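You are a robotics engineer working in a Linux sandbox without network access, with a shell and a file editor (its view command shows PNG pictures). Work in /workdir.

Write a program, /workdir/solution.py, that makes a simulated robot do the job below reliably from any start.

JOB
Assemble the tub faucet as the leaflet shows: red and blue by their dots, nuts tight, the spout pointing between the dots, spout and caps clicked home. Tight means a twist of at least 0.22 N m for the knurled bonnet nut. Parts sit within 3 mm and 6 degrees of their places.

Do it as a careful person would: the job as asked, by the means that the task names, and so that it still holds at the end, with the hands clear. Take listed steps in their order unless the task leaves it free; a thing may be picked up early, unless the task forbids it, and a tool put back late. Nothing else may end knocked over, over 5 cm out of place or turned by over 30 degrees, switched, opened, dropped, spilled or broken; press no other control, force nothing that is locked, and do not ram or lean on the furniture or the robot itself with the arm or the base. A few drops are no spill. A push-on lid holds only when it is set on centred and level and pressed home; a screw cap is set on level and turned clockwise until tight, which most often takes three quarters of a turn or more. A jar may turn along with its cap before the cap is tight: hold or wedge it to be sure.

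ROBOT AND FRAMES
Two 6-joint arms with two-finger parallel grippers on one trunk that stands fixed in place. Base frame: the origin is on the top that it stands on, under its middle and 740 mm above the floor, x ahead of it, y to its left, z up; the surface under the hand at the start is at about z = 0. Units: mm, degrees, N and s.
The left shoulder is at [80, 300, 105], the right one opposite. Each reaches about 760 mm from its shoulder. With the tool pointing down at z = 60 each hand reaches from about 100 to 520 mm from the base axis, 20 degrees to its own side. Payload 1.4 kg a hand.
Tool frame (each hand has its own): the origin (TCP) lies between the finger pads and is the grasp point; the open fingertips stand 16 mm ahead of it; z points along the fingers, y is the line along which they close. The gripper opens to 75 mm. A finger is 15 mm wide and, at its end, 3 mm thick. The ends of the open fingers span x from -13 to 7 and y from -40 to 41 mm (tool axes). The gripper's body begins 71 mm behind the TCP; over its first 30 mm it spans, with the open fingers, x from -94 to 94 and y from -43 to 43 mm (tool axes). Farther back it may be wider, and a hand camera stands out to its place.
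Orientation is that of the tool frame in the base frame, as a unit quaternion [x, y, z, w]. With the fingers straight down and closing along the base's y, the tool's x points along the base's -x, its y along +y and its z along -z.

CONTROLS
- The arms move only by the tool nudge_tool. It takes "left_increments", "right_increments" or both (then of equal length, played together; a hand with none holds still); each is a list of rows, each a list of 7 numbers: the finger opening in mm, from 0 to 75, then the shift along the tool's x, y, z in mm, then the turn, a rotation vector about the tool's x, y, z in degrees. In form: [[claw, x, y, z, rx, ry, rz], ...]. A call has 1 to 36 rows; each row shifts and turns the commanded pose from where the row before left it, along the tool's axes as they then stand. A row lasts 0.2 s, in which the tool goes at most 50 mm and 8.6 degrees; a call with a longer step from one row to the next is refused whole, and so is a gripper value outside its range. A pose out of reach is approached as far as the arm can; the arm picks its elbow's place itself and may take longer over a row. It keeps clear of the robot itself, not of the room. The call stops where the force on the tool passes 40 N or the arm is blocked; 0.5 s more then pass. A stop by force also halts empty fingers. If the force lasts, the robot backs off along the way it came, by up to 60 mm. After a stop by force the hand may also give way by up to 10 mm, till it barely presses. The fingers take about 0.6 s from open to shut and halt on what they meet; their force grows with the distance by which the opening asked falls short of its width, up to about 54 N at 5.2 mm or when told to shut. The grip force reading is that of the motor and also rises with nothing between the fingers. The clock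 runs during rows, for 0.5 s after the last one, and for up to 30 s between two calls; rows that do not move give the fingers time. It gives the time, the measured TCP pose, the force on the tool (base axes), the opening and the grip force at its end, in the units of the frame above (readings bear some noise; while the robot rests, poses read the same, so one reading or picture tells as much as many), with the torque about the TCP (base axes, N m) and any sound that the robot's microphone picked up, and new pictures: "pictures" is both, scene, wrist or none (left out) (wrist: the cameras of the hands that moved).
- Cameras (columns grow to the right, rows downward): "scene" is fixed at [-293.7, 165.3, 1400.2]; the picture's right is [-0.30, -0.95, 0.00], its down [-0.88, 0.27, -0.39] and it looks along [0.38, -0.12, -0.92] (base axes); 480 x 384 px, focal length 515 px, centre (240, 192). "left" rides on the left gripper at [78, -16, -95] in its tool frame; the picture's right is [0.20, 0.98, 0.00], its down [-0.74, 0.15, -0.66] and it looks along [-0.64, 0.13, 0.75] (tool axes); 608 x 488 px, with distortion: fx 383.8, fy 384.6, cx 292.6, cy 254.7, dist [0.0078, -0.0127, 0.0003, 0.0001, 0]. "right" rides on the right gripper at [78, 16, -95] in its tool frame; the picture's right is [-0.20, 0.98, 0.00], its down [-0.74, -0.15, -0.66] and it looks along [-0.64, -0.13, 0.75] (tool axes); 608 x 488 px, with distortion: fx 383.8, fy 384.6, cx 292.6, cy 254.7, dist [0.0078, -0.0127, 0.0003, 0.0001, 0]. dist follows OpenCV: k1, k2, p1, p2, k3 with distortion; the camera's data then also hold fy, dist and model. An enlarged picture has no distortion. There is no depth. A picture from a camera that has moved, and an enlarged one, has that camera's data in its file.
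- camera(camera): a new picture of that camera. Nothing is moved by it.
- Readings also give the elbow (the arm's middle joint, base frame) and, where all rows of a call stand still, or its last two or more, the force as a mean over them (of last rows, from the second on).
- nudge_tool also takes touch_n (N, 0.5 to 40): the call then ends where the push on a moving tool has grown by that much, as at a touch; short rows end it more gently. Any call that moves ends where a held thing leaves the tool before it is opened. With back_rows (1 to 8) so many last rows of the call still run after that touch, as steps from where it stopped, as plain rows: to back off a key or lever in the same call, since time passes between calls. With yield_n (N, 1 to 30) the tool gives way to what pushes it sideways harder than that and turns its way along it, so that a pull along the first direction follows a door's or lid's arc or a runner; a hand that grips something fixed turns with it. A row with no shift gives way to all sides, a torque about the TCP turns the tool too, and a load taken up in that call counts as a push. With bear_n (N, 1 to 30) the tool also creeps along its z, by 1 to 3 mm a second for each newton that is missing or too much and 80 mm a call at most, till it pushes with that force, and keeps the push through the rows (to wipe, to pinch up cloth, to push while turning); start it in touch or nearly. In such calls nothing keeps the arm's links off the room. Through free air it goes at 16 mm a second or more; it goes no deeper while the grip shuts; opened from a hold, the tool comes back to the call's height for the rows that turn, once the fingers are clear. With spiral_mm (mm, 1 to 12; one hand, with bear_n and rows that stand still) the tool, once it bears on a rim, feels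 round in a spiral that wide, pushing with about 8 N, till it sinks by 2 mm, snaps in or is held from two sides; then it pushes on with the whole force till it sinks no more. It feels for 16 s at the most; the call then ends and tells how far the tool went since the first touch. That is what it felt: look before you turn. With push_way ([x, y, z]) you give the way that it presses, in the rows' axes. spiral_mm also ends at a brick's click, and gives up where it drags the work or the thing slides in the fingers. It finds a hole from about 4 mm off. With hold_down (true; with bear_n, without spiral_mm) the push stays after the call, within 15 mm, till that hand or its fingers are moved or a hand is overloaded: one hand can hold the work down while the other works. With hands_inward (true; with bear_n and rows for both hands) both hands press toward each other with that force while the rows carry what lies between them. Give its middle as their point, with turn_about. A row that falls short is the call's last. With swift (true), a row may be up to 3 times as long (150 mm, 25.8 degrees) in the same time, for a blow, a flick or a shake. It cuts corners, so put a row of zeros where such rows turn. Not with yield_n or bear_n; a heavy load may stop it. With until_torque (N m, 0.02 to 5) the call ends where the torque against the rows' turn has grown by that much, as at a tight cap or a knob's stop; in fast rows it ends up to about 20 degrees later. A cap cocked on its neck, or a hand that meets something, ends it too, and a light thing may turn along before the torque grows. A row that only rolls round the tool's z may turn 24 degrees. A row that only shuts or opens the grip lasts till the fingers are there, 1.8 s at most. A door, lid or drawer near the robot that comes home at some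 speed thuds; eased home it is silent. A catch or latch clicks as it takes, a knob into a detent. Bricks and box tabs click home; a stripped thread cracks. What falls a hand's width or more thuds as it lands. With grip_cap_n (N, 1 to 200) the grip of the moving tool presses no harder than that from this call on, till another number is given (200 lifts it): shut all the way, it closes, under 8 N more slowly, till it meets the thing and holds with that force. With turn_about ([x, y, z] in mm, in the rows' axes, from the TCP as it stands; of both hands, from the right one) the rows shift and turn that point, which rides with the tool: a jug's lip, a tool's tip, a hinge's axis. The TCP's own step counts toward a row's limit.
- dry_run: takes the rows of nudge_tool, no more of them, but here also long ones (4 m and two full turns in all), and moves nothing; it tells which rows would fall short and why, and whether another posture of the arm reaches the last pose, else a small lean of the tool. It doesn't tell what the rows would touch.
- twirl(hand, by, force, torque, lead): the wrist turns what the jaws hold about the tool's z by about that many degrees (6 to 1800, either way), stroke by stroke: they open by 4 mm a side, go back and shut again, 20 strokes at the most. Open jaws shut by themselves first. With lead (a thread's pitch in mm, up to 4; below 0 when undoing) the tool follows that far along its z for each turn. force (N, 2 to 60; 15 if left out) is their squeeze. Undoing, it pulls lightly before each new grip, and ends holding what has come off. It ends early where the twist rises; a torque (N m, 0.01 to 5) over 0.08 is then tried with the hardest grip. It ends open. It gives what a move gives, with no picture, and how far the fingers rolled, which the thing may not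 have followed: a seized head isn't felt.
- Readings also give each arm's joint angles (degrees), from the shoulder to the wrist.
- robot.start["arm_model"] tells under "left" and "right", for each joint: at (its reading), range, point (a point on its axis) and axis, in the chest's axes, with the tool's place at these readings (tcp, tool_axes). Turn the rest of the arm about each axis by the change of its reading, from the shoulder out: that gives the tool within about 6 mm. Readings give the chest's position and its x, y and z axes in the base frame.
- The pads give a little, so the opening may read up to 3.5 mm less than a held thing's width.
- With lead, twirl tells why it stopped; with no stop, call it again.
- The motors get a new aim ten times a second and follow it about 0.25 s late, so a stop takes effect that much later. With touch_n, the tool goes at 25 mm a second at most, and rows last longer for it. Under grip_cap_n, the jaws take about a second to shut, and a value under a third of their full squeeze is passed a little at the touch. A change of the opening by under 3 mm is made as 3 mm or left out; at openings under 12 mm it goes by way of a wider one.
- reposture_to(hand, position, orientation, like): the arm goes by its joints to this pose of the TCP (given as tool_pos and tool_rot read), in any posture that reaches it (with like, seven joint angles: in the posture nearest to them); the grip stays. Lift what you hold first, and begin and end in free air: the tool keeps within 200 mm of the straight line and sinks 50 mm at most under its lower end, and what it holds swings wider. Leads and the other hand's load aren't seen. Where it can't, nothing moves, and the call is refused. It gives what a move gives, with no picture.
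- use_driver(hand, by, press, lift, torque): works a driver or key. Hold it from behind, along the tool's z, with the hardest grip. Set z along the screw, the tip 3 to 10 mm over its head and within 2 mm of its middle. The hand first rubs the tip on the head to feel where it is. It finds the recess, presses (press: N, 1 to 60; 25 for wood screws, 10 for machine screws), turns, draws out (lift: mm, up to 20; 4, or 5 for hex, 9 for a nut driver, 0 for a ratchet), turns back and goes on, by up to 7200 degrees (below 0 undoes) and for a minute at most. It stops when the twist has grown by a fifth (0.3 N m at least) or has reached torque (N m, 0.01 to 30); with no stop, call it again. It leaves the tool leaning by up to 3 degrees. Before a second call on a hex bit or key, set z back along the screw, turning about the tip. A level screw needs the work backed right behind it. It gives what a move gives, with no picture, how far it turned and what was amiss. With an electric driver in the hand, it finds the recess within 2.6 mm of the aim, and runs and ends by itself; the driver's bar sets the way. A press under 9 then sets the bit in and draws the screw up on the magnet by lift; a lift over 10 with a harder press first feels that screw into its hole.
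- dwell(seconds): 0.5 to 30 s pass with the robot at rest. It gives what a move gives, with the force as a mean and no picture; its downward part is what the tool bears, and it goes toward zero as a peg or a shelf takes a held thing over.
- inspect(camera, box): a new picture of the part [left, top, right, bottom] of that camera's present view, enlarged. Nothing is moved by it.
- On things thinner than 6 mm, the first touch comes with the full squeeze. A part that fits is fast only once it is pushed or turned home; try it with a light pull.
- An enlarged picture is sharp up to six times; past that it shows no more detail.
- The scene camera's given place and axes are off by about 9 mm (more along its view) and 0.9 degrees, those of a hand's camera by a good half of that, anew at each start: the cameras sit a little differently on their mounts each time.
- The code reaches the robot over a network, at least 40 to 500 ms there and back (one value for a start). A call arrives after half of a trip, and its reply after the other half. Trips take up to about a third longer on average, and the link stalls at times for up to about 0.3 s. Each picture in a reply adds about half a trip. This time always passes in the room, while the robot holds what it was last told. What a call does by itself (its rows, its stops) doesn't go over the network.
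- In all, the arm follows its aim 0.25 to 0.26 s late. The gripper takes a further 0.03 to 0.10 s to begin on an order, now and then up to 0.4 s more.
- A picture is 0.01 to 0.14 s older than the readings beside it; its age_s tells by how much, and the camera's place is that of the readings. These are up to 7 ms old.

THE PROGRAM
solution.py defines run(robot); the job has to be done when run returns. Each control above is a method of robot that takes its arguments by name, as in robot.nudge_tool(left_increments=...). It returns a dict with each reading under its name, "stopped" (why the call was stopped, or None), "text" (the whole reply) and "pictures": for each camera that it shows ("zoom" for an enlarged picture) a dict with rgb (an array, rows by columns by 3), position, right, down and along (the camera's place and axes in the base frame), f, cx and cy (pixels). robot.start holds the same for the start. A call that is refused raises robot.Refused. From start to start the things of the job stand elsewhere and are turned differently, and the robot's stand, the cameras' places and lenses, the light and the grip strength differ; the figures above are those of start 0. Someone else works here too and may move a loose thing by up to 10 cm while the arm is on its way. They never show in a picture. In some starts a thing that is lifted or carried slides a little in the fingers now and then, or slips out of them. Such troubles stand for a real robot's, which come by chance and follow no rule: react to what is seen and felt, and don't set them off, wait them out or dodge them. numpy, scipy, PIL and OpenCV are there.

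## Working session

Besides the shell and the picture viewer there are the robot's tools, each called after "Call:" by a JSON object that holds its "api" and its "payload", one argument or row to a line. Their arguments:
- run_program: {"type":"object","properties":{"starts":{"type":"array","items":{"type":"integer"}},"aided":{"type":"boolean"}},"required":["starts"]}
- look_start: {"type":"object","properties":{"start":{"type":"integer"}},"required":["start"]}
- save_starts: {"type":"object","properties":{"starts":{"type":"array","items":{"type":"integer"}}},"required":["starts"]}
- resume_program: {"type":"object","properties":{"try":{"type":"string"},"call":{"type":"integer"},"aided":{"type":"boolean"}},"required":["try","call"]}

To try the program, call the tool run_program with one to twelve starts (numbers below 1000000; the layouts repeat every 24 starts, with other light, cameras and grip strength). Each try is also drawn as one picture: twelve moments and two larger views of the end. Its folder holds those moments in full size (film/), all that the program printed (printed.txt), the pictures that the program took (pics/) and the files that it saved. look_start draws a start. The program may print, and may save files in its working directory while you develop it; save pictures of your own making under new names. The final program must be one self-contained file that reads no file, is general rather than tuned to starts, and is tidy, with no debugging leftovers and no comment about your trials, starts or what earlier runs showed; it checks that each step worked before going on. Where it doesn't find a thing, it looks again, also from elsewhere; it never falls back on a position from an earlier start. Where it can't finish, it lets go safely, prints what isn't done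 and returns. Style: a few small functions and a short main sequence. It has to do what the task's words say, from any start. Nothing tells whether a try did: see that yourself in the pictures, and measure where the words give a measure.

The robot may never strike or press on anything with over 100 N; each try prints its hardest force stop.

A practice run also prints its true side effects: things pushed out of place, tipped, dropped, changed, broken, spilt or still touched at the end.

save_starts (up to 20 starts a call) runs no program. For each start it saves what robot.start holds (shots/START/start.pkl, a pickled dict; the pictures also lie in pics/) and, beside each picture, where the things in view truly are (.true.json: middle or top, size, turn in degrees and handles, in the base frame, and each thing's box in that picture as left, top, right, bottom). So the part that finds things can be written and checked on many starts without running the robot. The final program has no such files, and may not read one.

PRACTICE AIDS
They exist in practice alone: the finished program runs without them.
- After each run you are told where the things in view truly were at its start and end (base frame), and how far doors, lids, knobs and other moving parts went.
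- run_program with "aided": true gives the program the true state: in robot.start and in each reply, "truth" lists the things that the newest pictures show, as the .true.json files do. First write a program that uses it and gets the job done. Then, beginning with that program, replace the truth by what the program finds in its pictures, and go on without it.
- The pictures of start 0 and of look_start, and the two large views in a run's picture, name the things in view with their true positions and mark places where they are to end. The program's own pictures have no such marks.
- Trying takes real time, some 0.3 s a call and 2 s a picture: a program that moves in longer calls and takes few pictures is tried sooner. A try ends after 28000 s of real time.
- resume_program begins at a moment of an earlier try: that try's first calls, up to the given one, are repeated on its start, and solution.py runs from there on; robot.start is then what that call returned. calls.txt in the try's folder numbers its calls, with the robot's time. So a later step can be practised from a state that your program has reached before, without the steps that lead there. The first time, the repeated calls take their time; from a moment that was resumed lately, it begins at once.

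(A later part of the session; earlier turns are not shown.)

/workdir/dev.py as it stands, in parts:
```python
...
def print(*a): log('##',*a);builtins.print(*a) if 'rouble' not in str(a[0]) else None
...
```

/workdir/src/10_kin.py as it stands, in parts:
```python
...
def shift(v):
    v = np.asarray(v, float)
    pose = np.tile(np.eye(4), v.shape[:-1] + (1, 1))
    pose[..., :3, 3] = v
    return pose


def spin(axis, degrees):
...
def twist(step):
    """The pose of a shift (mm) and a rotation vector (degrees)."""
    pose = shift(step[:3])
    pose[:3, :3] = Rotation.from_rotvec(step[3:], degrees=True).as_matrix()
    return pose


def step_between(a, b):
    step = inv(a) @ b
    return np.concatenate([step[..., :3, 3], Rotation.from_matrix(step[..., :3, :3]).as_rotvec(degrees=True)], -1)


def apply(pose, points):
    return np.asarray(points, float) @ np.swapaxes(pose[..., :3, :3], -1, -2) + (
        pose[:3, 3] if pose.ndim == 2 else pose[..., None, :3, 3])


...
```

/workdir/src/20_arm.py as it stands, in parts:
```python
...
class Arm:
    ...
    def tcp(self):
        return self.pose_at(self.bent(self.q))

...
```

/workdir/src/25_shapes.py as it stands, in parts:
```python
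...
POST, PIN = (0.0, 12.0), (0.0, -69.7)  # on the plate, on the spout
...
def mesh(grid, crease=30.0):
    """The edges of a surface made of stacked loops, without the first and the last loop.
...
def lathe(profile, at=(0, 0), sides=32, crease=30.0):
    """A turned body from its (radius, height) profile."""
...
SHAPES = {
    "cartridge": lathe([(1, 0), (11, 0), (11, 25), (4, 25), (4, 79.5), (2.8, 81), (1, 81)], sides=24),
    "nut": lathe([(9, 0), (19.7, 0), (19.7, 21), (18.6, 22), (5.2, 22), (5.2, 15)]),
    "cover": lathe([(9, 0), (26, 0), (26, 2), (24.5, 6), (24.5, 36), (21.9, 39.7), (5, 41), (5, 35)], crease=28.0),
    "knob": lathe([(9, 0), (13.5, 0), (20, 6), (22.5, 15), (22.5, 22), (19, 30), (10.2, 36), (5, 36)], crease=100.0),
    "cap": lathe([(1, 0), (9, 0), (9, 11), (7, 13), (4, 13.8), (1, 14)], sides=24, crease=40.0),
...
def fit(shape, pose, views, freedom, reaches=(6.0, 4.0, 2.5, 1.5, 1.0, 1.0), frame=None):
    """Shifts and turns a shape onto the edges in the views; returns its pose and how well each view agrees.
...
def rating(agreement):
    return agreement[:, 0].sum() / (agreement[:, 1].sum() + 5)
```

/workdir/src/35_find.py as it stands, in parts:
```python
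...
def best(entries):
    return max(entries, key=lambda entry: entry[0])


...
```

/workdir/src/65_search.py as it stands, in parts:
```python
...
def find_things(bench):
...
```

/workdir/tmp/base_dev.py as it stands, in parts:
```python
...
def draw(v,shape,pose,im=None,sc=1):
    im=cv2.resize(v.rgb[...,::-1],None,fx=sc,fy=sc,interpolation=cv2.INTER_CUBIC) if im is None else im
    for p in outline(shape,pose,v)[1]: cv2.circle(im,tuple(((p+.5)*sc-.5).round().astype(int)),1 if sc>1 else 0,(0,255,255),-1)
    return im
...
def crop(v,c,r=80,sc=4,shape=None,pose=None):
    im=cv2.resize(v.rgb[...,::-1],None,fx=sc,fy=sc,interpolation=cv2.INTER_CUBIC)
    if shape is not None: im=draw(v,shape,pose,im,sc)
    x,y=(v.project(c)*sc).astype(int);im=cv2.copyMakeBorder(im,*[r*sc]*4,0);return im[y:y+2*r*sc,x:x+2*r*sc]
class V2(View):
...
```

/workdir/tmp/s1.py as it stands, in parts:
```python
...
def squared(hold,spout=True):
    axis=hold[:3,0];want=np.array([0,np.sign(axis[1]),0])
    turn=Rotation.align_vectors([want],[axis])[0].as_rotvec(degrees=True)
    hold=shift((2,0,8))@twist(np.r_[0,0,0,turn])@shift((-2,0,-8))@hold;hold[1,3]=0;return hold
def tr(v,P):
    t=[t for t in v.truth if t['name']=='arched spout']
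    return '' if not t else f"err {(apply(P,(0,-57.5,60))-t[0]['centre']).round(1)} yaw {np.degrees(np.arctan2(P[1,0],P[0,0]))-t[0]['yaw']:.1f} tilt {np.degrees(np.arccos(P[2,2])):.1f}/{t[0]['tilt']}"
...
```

View /workdir/tmp/a.png

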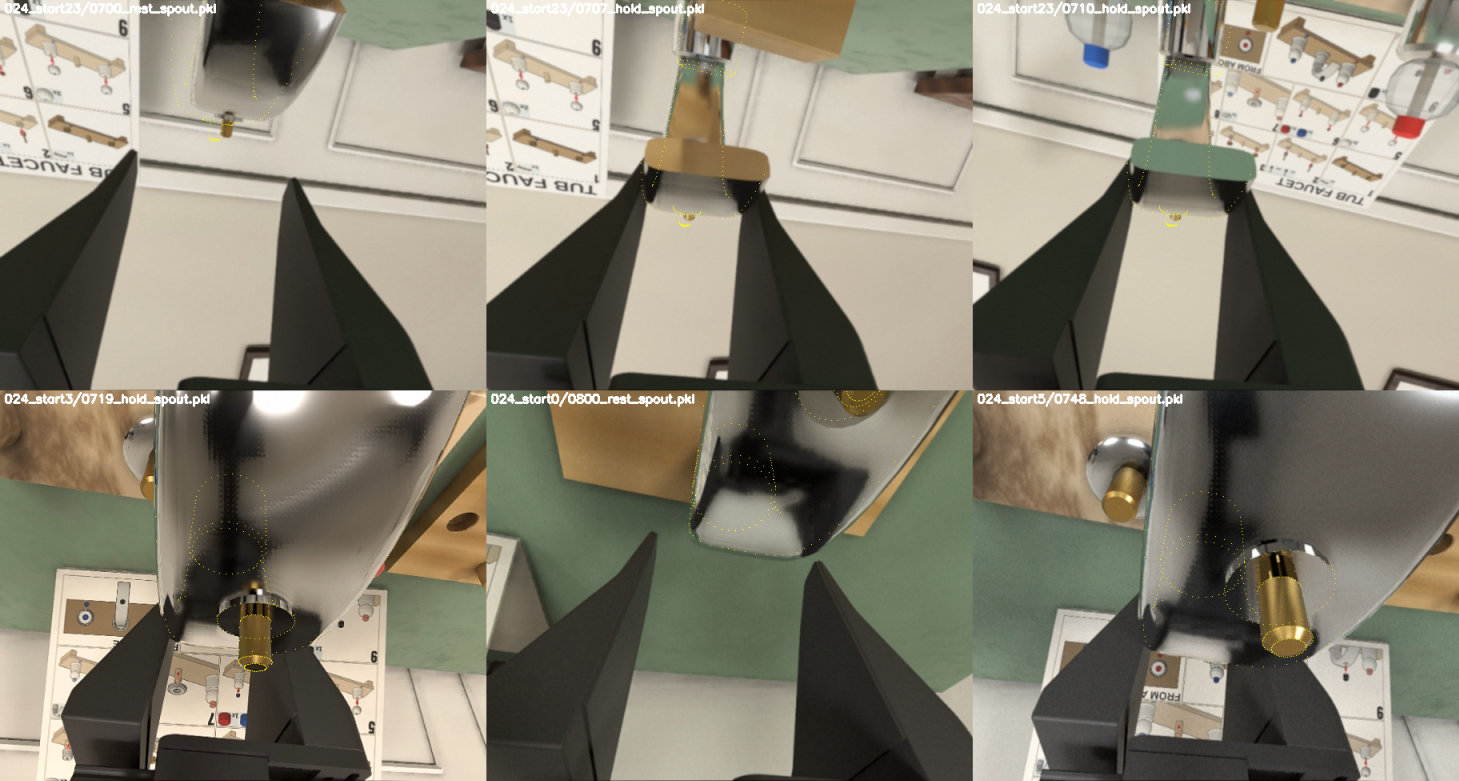

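```bash
cd /workdir && cat > tmp/s2.py <<'EOF'
exec(open('/workdir/tmp/s1.py').read().split('for f in sorted')[0])
R_=np.random.default_rng(0)
for f in ['022_start13/views/0827','022_start7/views/0709','024_start23/views/0707','024_start3/views/0716','024_start5/views/0745','022_start13/views/0817']:
    v=V2(glob.glob('/workdir/runs/'+f+'*')[0]);h0=inv(v.tcp)@v.part;R=[]
    for k in range(60):
        h=h0 if k%2 else squared(h0) if '0817' not in f else h0
        g=v.tcp@twist(R_.normal(size=6)*[1.5,1,1.5,1.5,3,1.5]*(k>1))@h
        p,a=fit(S,g,[v],(3,3,3,3,3,3),(3,2,1.5,1,.7,.5),v.tcp);R.append((rating(a),k,p))
    R.sort(key=lambda r:-r[0]);print(f,'first',[round(r[0],2) for r in R if r[1]<2])
    for r in R[:2]: print('   ',round(r[0],2),'vs pick',step_between(v.tcp,r[2]@inv(h0)).round(1),'vs sq',step_between(v.tcp,r[2]@inv(squared(h0))).round(1),tr(v,r[2]))
    ims.append(draw(v,S,R[0][2]))
cv2.imwrite('/workdir/tmp/a.png',cv2.resize(np.vstack([np.hstack(ims[:3]),np.hstack(ims[3:6])]),None,fx=.9,fy=.9,interpolation=cv2.INTER_AREA))
EOF
python3 tmp/s2.py
```

```text
022_start13/views/0827 first [np.float64(0.32), np.float64(0.27)]
    0.36 vs pick [ 1.7 -0.6  3.3  1.1  3.  -0.4] vs sq [ 1.7 -0.2  3.3  0.9  3.  -3.3] err [-4.9  2.  -0.1] yaw -0.1 tilt 3.7/1
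    0.33 vs pick [4.2 0.6 3.1 1.6 3.8 2. ] vs sq [ 4.2  1.   3.1  1.3  3.8 -0.8] err [-7.2  5.5 -0.2] yaw -2.5 tilt 4.2/1
022_start7/views/0709 first [np.float64(0.37), np.float64(0.21)]
    0.37 vs pick [ 0.1 -0.4  0.1 -0.   0.1  0.4] vs sq [ 0.1  0.2  0.1 -0.1  0.1  2.5] err [-1.2  0.2 -1.4] yaw 0.6 tilt 0.1/0
    0.3 vs pick [ 0.8 -0.3 -0.4  0.2  0.4 -0.8] vs sq [ 0.8  0.3 -0.4  0.1  0.3  1.2] err [-2.1 -0.7 -0.9] yaw 1.7 tilt 0.6/0
024_start23/views/0707 first [np.float64(0.2), np.float64(0.12)]
    0.25 vs pick [-1.5  1.1  0.6  1.7  3.5 -2.8] vs sq [-1.5 -0.2  0.6  2.5  3.5 -2.1] err [ 0.8  0.2 -0.8] yaw 1.0 tilt 6.3/5
    0.2 vs pick [-0.3 -0.4 -0.3 -0.1  1.4  0.9] vs sq [-0.3 -1.6 -0.3  0.7  1.4  1.5] err [1.5 1.2 0.4] yaw 1.1 tilt 2.4/5
024_start3/views/0716 first [np.float64(0.55), np.float64(0.55)]
    0.59 vs pick [-0.3  1.8  0.  -0.9 -0.1 -0.9] vs sq [-0.3  2.1  0.  -0.9 -0.1 -3. ] err [-0.4  1.2 -0.6] yaw 0.4 tilt 0.4/0
    0.58 vs pick [-0.4  1.9 -0.1 -0.9 -0.2 -0.9] vs sq [-0.3  2.2 -0.1 -0.9 -0.2 -3.1] err [-0.4  1.2 -0.6] yaw 0.4 tilt 0.4/0
024_start5/views/0745 first [np.float64(0.51), np.float64(0.5)]
    0.55 vs pick [-0.5 -0.3  0.1 -1.1 -0.2  1.7] vs sq [-0.5 -1.   0.1 -1.2 -0.2  1.6] err [-4.5  0.8  1.4] yaw -0.5 tilt 1.7/1
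    0.53 vs pick [-0.6  2.8 -0.4 -1.5 -0.5 -0.9] vs sq [-0.6  2.2 -0.4 -1.6 -0.5 -1. ] err [-4.5  1.3  1.7] yaw 2.2 tilt 1.9/1
022_start13/views/0817 first [np.float64(0.16), np.float64(0.16)]
    0.24 vs pick [ 0.9 -0.1  2.6  1.7 -1.1  4.4] vs sq [ 0.9 -0.5  2.6  1.6 -1.1  4.2] err [ 3.2  4.3 -3.8] yaw -4.7 tilt 1.1/0
    0.22 vs pick [-1.8  0.4  6.1  0.1 -6.6  0.2] vs sq [-1.8  0.1  6.1 -0.  -6.6 -0. ] err [ 11.8   0.5 -10.6] yaw -0.2 tilt 6.6/0
```

View /workdir/tmp/a.png

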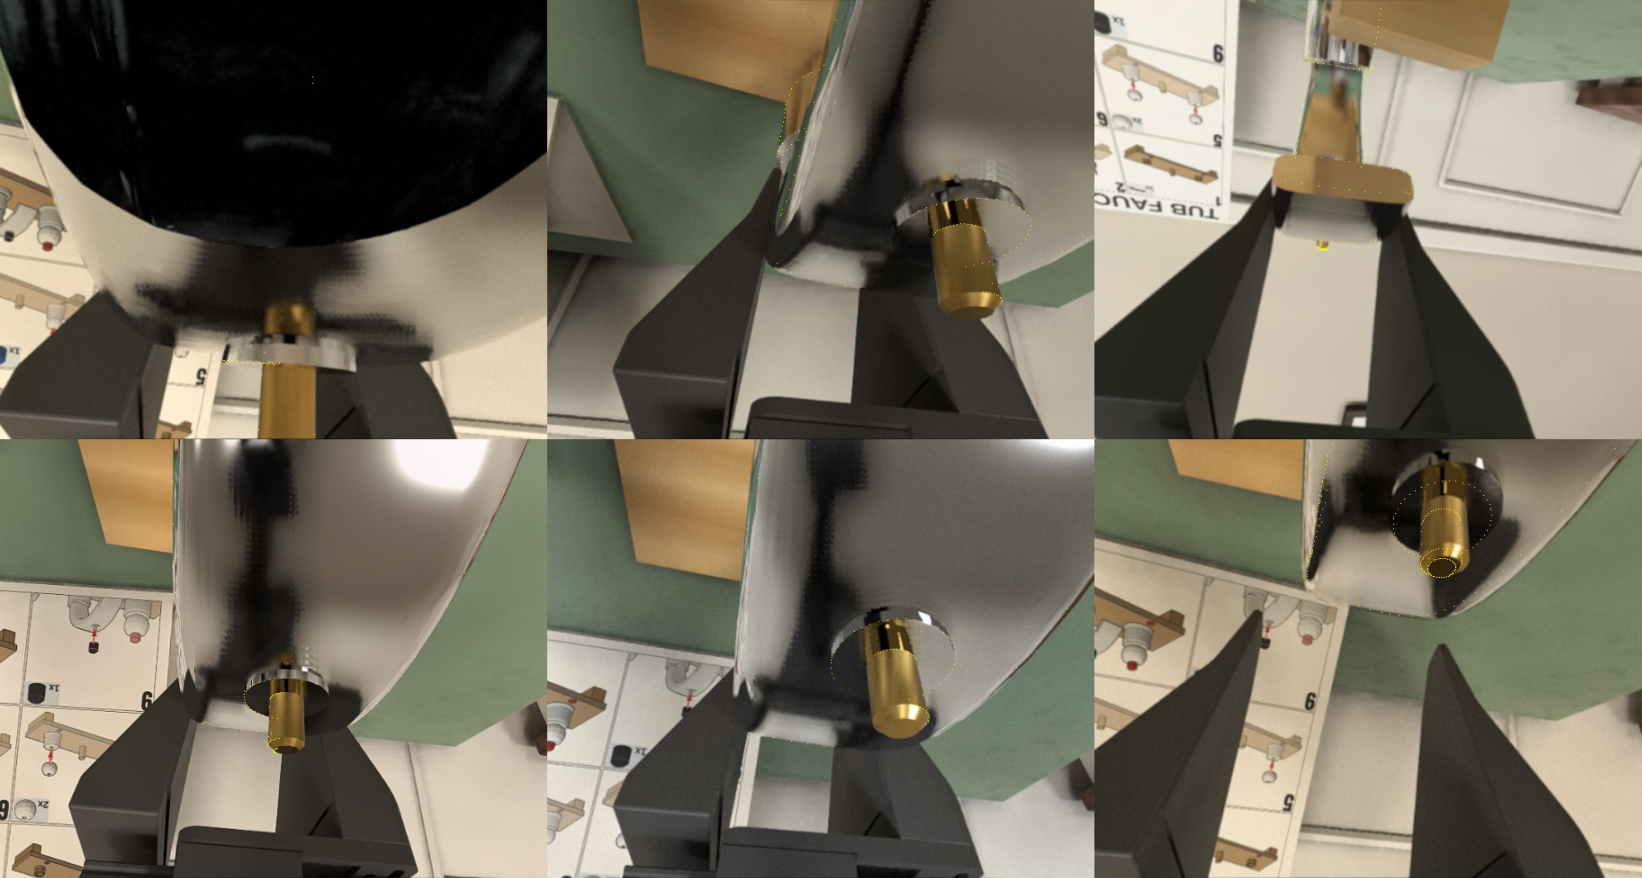

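```bash
cd /workdir && ls runs/024_start23/views | head -30 | tr '\n' ' '; cat > tmp/s3.py <<'EOF'
exec(open('/workdir/tmp/s1.py').read().split('for f in sorted')[0])
v=V2(glob.glob('/workdir/runs/024_start23/views/0710*')[0]);h0=inv(v.tcp)@v.part
g0=v.tcp@twist(np.array([-1.5,1.1,.6,1.7,3.5,-2.8]))@h0
def make(end,w,t):
    global ribbon
    ribbon=lambda b:(18+(w-18)*b/2.66,9.6+(t-9.6)*b/2.66)
    bends=np.r_[np.linspace(2,end,40),end]
    bend, around = np.meshgrid(np.radians(bends), np.linspace(0, 2 * np.pi, 32, endpoint=False), indexing="ij")
    boxy = (np.cos(around) ** 4 + np.sin(around) ** 4) ** -0.25 * np.r_[np.ones(40), 0.5][:, None]
    across, radius = ribbon(bend)[0] * boxy * np.cos(around), 69.2 + ribbon(bend)[1] * boxy * np.sin(around)
    A=mesh(np.stack([across, radius * np.cos(bend) - 68.7, radius * np.sin(bend) + 34.3], -1), 60.0)
    SHAPES['spout']=np.vstack([lathe([(9, 0), (20, 0), (20, 35), (18, 37), (9, 37)]), A,lathe([(7.5, 108), (7.5, 110), (7.5, 112), (3, 112), (3, 120), (2, 121), (1, 121)], PIN, 48)]);return SHAPES['spout']
R=[]
for end in(150,151.5,153,154.5,156):
  for w in(20,20.5,21,21.5):
    for t in(5,5.5,6):
        S=make(end,w,t);p,a=fit(S,g0,[v],(3,3,3,3,3,3),(3,2,1.5,1,.7,.5),v.tcp);R.append((rating(a),end,w,t,p))
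R.sort(key=lambda r:-r[0])
for r in R[:6]: print(np.round(r[:4],2),step_between(v.tcp,r[4]@inv(h0)).round(1),tr(v,r[4]))
S=make(*R[0][1:4]);im=draw(v,S,R[0][4],sc=3)[:900,450:1200];cv2.imwrite('/workdir/tmp/a.png',im)
EOF
python3 tmp/s3.py
```

```text
0022_look0.pkl 0022_look1.pkl 0022_look2.pkl 0048_look0.pkl 0048_look1.pkl 0053_look0.pkl 0053_look1.pkl 0057_look0.pkl 0057_look1.pkl 0060_rest_cartridge.pkl 0073_hold_cartridge.pkl 0074_hold_cartridge.pkl 0077_hold_cartridge.pkl 0089_left_cartridge.pkl 0093_rest_cartridge.pkl 0103_hold_cartridge.pkl 0104_hold_cartridge.pkl 0106_hold_cartridge.pkl 0119_left_cartridge.pkl 0123_rest_nut.pkl 0133_hold_nut.pkl 0134_hold_nut.pkl 0136_hold_nut.pkl 0150_left_nut.pkl 0278_rest_nut.pkl 0284_hold_nut.pkl 0285_hold_nut.pkl 0287_hold_nut.pkl 0299_left_nut.pkl 0427_rest_cover.pkl [  0.32 150.    20.     6.  ] [-2.4  1.7  2.   2.1  3.8 -2. ] err [ 2.1 -1.8  2.4] yaw 0.2 tilt 5.7/5
[  0.32 151.5   20.     5.5 ] [-3.8  1.7  2.8  2.1  4.5 -2.2] err [ 2.6 -2.6  2.8] yaw 0.3 tilt 6.2/5
[  0.32 150.    20.     5.  ] [-2.2  1.6  2.6  2.1  3.6 -2.1] err [ 2.4 -2.4  2.2] yaw 0.2 tilt 5.5/5
[  0.31 151.5   20.     6.  ] [-4.1  1.8  3.1  2.1  4.6 -2.1] err [ 2.8 -2.8  2.9] yaw 0.2 tilt 6.3/5
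[  0.31 150.    21.     6.  ] [-2.6  1.   2.2  1.8  3.9 -2.6] err [ 2.  -2.2  2.5] yaw 0.7 tilt 6.0/5
[  0.31 150.    20.     5.5 ] [-2.3  1.7  2.3  2.1  3.7 -2. ] err [ 2.3 -2.1  2.3] yaw 0.2 tilt 5.6/5
```

View /workdir/tmp/a.png

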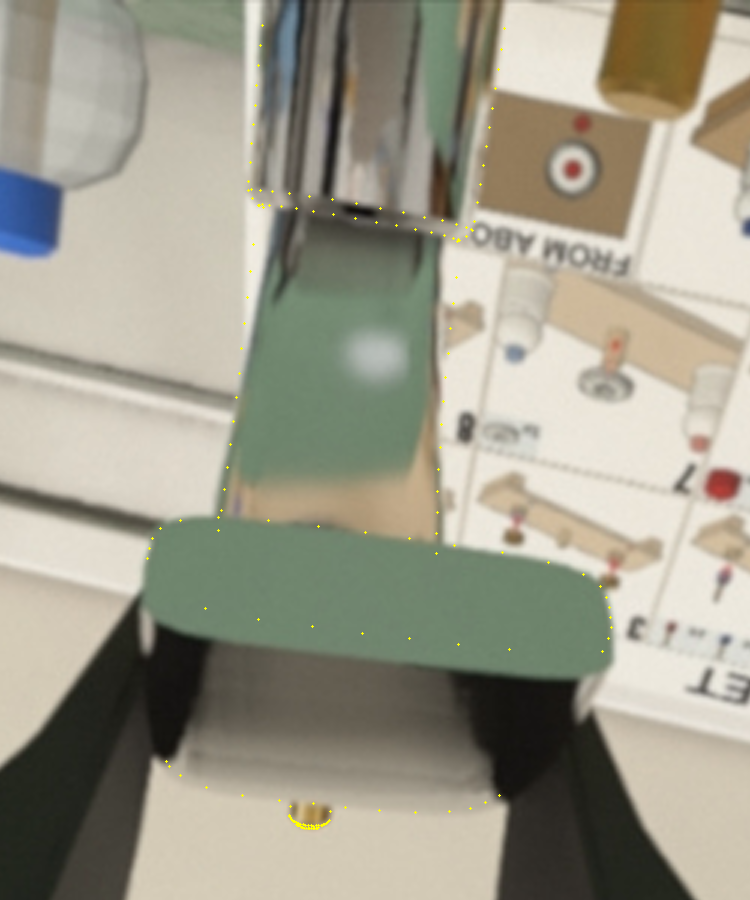

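```bash
cd /workdir && cat > tmp/s4.py <<'EOF'
exec(open('/workdir/tmp/s1.py').read().split('for f in sorted')[0])
from scipy.optimize import minimize
sets=[]
for d in sorted(glob.glob('/workdir/runs/024_start*'))+['/workdir/runs/022_start7','/workdir/runs/022_start13']:
    F=sorted(glob.glob(d+'/views/*_look?.pkl'));
    if not F or not os.path.exists(d+'/find_things.pkl'): continue
    F=[f for f in F if f.split('/')[-1][:4]==F[0].split('/')[-1][:4]];vs=[V2(f) for f in F]
    t=[t for v in vs for t in v.truth if t['name']=='arched spout']
    if not t: continue
    P=shift(np.array(t[0]['centre']))@spin(2,t[0]['yaw'])@shift((0,57.5,-60))
    r=best([(rating(a),p) for x in(-3,0,3) for y in(-3,0,3) for p,a in[fit(S,shift((x,y,0))@P,vs,(4,4,3,1,1,3),(4,3,2,1.5,1))]]);sets.append([vs,r[1]]);print(d[-12:],len(vs),round(r[0],2),end='; ')
for f,st in(('024_start23/views/0710',[-2.4,1.7,2,2.1,3.8,-2]),('024_start23/views/0707',[-2.4,1.7,2,2.1,3.8,-2]),('022_start7/views/0709',[0]*6),('024_start3/views/0716',[0]*6),('024_start5/views/0745',[0]*6),('022_start7/views/0699',[0]*6),('024_start0/views/0826',[0]*6)):
    v=V2(glob.glob('/workdir/runs/'+f+'*')[0]);sets.append([[v],v.tcp@twist(np.array(st,float))@inv(v.tcp)@v.part])
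names='end w0 w1 b0 t0 t1 t2 R cy cz sock sr pw pin'.split();X=np.array([151,15.5,20.3,.5,9.6,6.5,6,69.2,68.7,34.3,37,20,4,121.]);D=np.array([1,.7,.3,.15,.6,.4,.4,.4,.4,.6,.6,.3,.5,.4])
def make(x):
    global ribbon
    end,w0,w1,b0,t0,t1,t2,R,cy,cz,sock,sr,pw,pin=x
    ribbon=lambda b:(w1+(w0-w1)*np.exp(-np.abs(b)/b0),np.interp(b,[0,1.33,2.66],[t0,t1,t2]))
    bends=np.r_[np.linspace(2,end,40),end]
    bend, around = np.meshgrid(np.radians(bends), np.linspace(0, 2 * np.pi, 32, endpoint=False), indexing="ij")
    boxy = (abs(np.cos(around)) ** pw + abs(np.sin(around)) ** pw) ** (-1/pw) * np.r_[np.ones(40), 0.5][:, None]
    across, radius = ribbon(bend)[0] * boxy * np.cos(around), R + ribbon(bend)[1] * boxy * np.sin(around)
    A=mesh(np.stack([across, radius * np.cos(bend) - cy, radius * np.sin(bend) + cz], -1), 60.0)
    SHAPES['spout']=np.vstack([lathe([(9, 0), (sr, 0), (sr, sock-2), (sr-2, sock), (9, sock)]), A,lathe(np.array([(7.5, 108), (7.5, 110), (7.5, 112), (3, 112), (3, 120), (2, 121), (1, 121)])+[0,pin-121], PIN, 48)]);return SHAPES['spout']
def score(x,keep=False,each=False):
    S=make(x);tot=[]
    for s in sets:
        p,a=fit(S,s[1],s[0],(2,2,2,1,1,1),(2,1.5,1,.7));tot.append(rating(a))
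        if keep: s[1]=p
    return np.round(tot,2) if each else np.mean(tot)
print('\n',score(X,True,True))
for it in range(5):
    cur=score(X,True)
    for k in range(len(X)):
        for sg in(1,-1):
            moved=False
            while True:
                Y=X.copy();Y[k]+=sg*D[k]*(1 if it<3 else .5);s=score(Y)
                if s>cur+5e-4: X,cur,moved=Y,s,True
                else: break
            if moved: break
    print(round(cur,3),dict(zip(names,X.round(2).tolist())),flush=True)
print(score(X,True,True));S=make(X)
ims=[crop(s[0][0],apply(s[1],(0,-57,60)),110,3,S,s[1]) for s in sets[:5]]+[cv2.resize(draw(sets[-7][0][0],S,sets[-7][1],sc=3)[:900,400:1300],(660,660))]
cv2.imwrite('/workdir/tmp/a.png',cv2.resize(np.vstack([np.hstack(ims[:3]),np.hstack(ims[3:6])]),None,fx=.8,fy=.8,interpolation=cv2.INTER_AREA))
EOF
time python3 tmp/s4.py
```

```text
s/024_start0 3 0.37; /024_start11 3 0.4; s/024_start2 3 0.36; /024_start20 3 0.33; /024_start23 3 0.27; s/024_start3 3 0.45; s/024_start5 3 0.28; s/024_start9 3 0.29; s/022_start7 3 0.38; /022_start13 3 0.29; 
 [0.39 0.42 0.38 0.33 0.27 0.42 0.3  0.3  0.39 0.26 0.3  0.26 0.4  0.61 0.57 0.23 0.31]
0.403 {'end': 152.0, 'w0': 16.2, 'w1': 20.0, 'b0': 0.35, 't0': 10.2, 't1': 6.9, 't2': 6.0, 'R': 69.2, 'cy': 68.7, 'cz': 34.9, 'sock': 37.0, 'sr': 20.0, 'pw': 3.5, 'pin': 120.6}
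0.406 {'end': 153.0, 'w0': 16.2, 'w1': 20.0, 'b0': 0.5, 't0': 10.2, 't1': 6.9, 't2': 6.4, 'R': 69.2, 'cy': 68.7, 'cz': 34.9, 'sock': 37.0, 'sr': 20.0, 'pw': 3.5, 'pin': 120.6}
0.414 {'end': 154.0, 'w0': 14.1, 'w1': 20.0, 'b0': 0.5, 't0': 10.2, 't1': 6.9, 't2': 6.4, 'R': 69.2, 'cy': 68.7, 'cz': 34.9, 'sock': 36.4, 'sr': 19.7, 'pw': 3.5, 'pin': 120.6}
0.418 {'end': 154.5, 'w0': 14.1, 'w1': 20.0, 'b0': 0.5, 't0': 10.2, 't1': 6.9, 't2': 6.2, 'R': 69.4, 'cy': 68.7, 'cz': 34.9, 'sock': 36.4, 'sr': 19.85, 'pw': 3.5, 'pin': 120.6}
0.421 {'end': 154.5, 'w0': 14.1, 'w1': 20.0, 'b0': 0.5, 't0': 10.2, 't1': 6.7, 't2': 6.4, 'R': 69.4, 'cy': 68.7, 'cz': 34.9, 'sock': 36.4, 'sr': 19.85, 'pw': 3.75, 'pin': 120.6}
[0.43 0.43 0.42 0.36 0.28 0.43 0.3  0.33 0.4  0.31 0.36 0.33 0.45 0.67 0.61 0.58 0.47]
real	1m2.654s
user	1m2.308s
sys	0m0.252s
```

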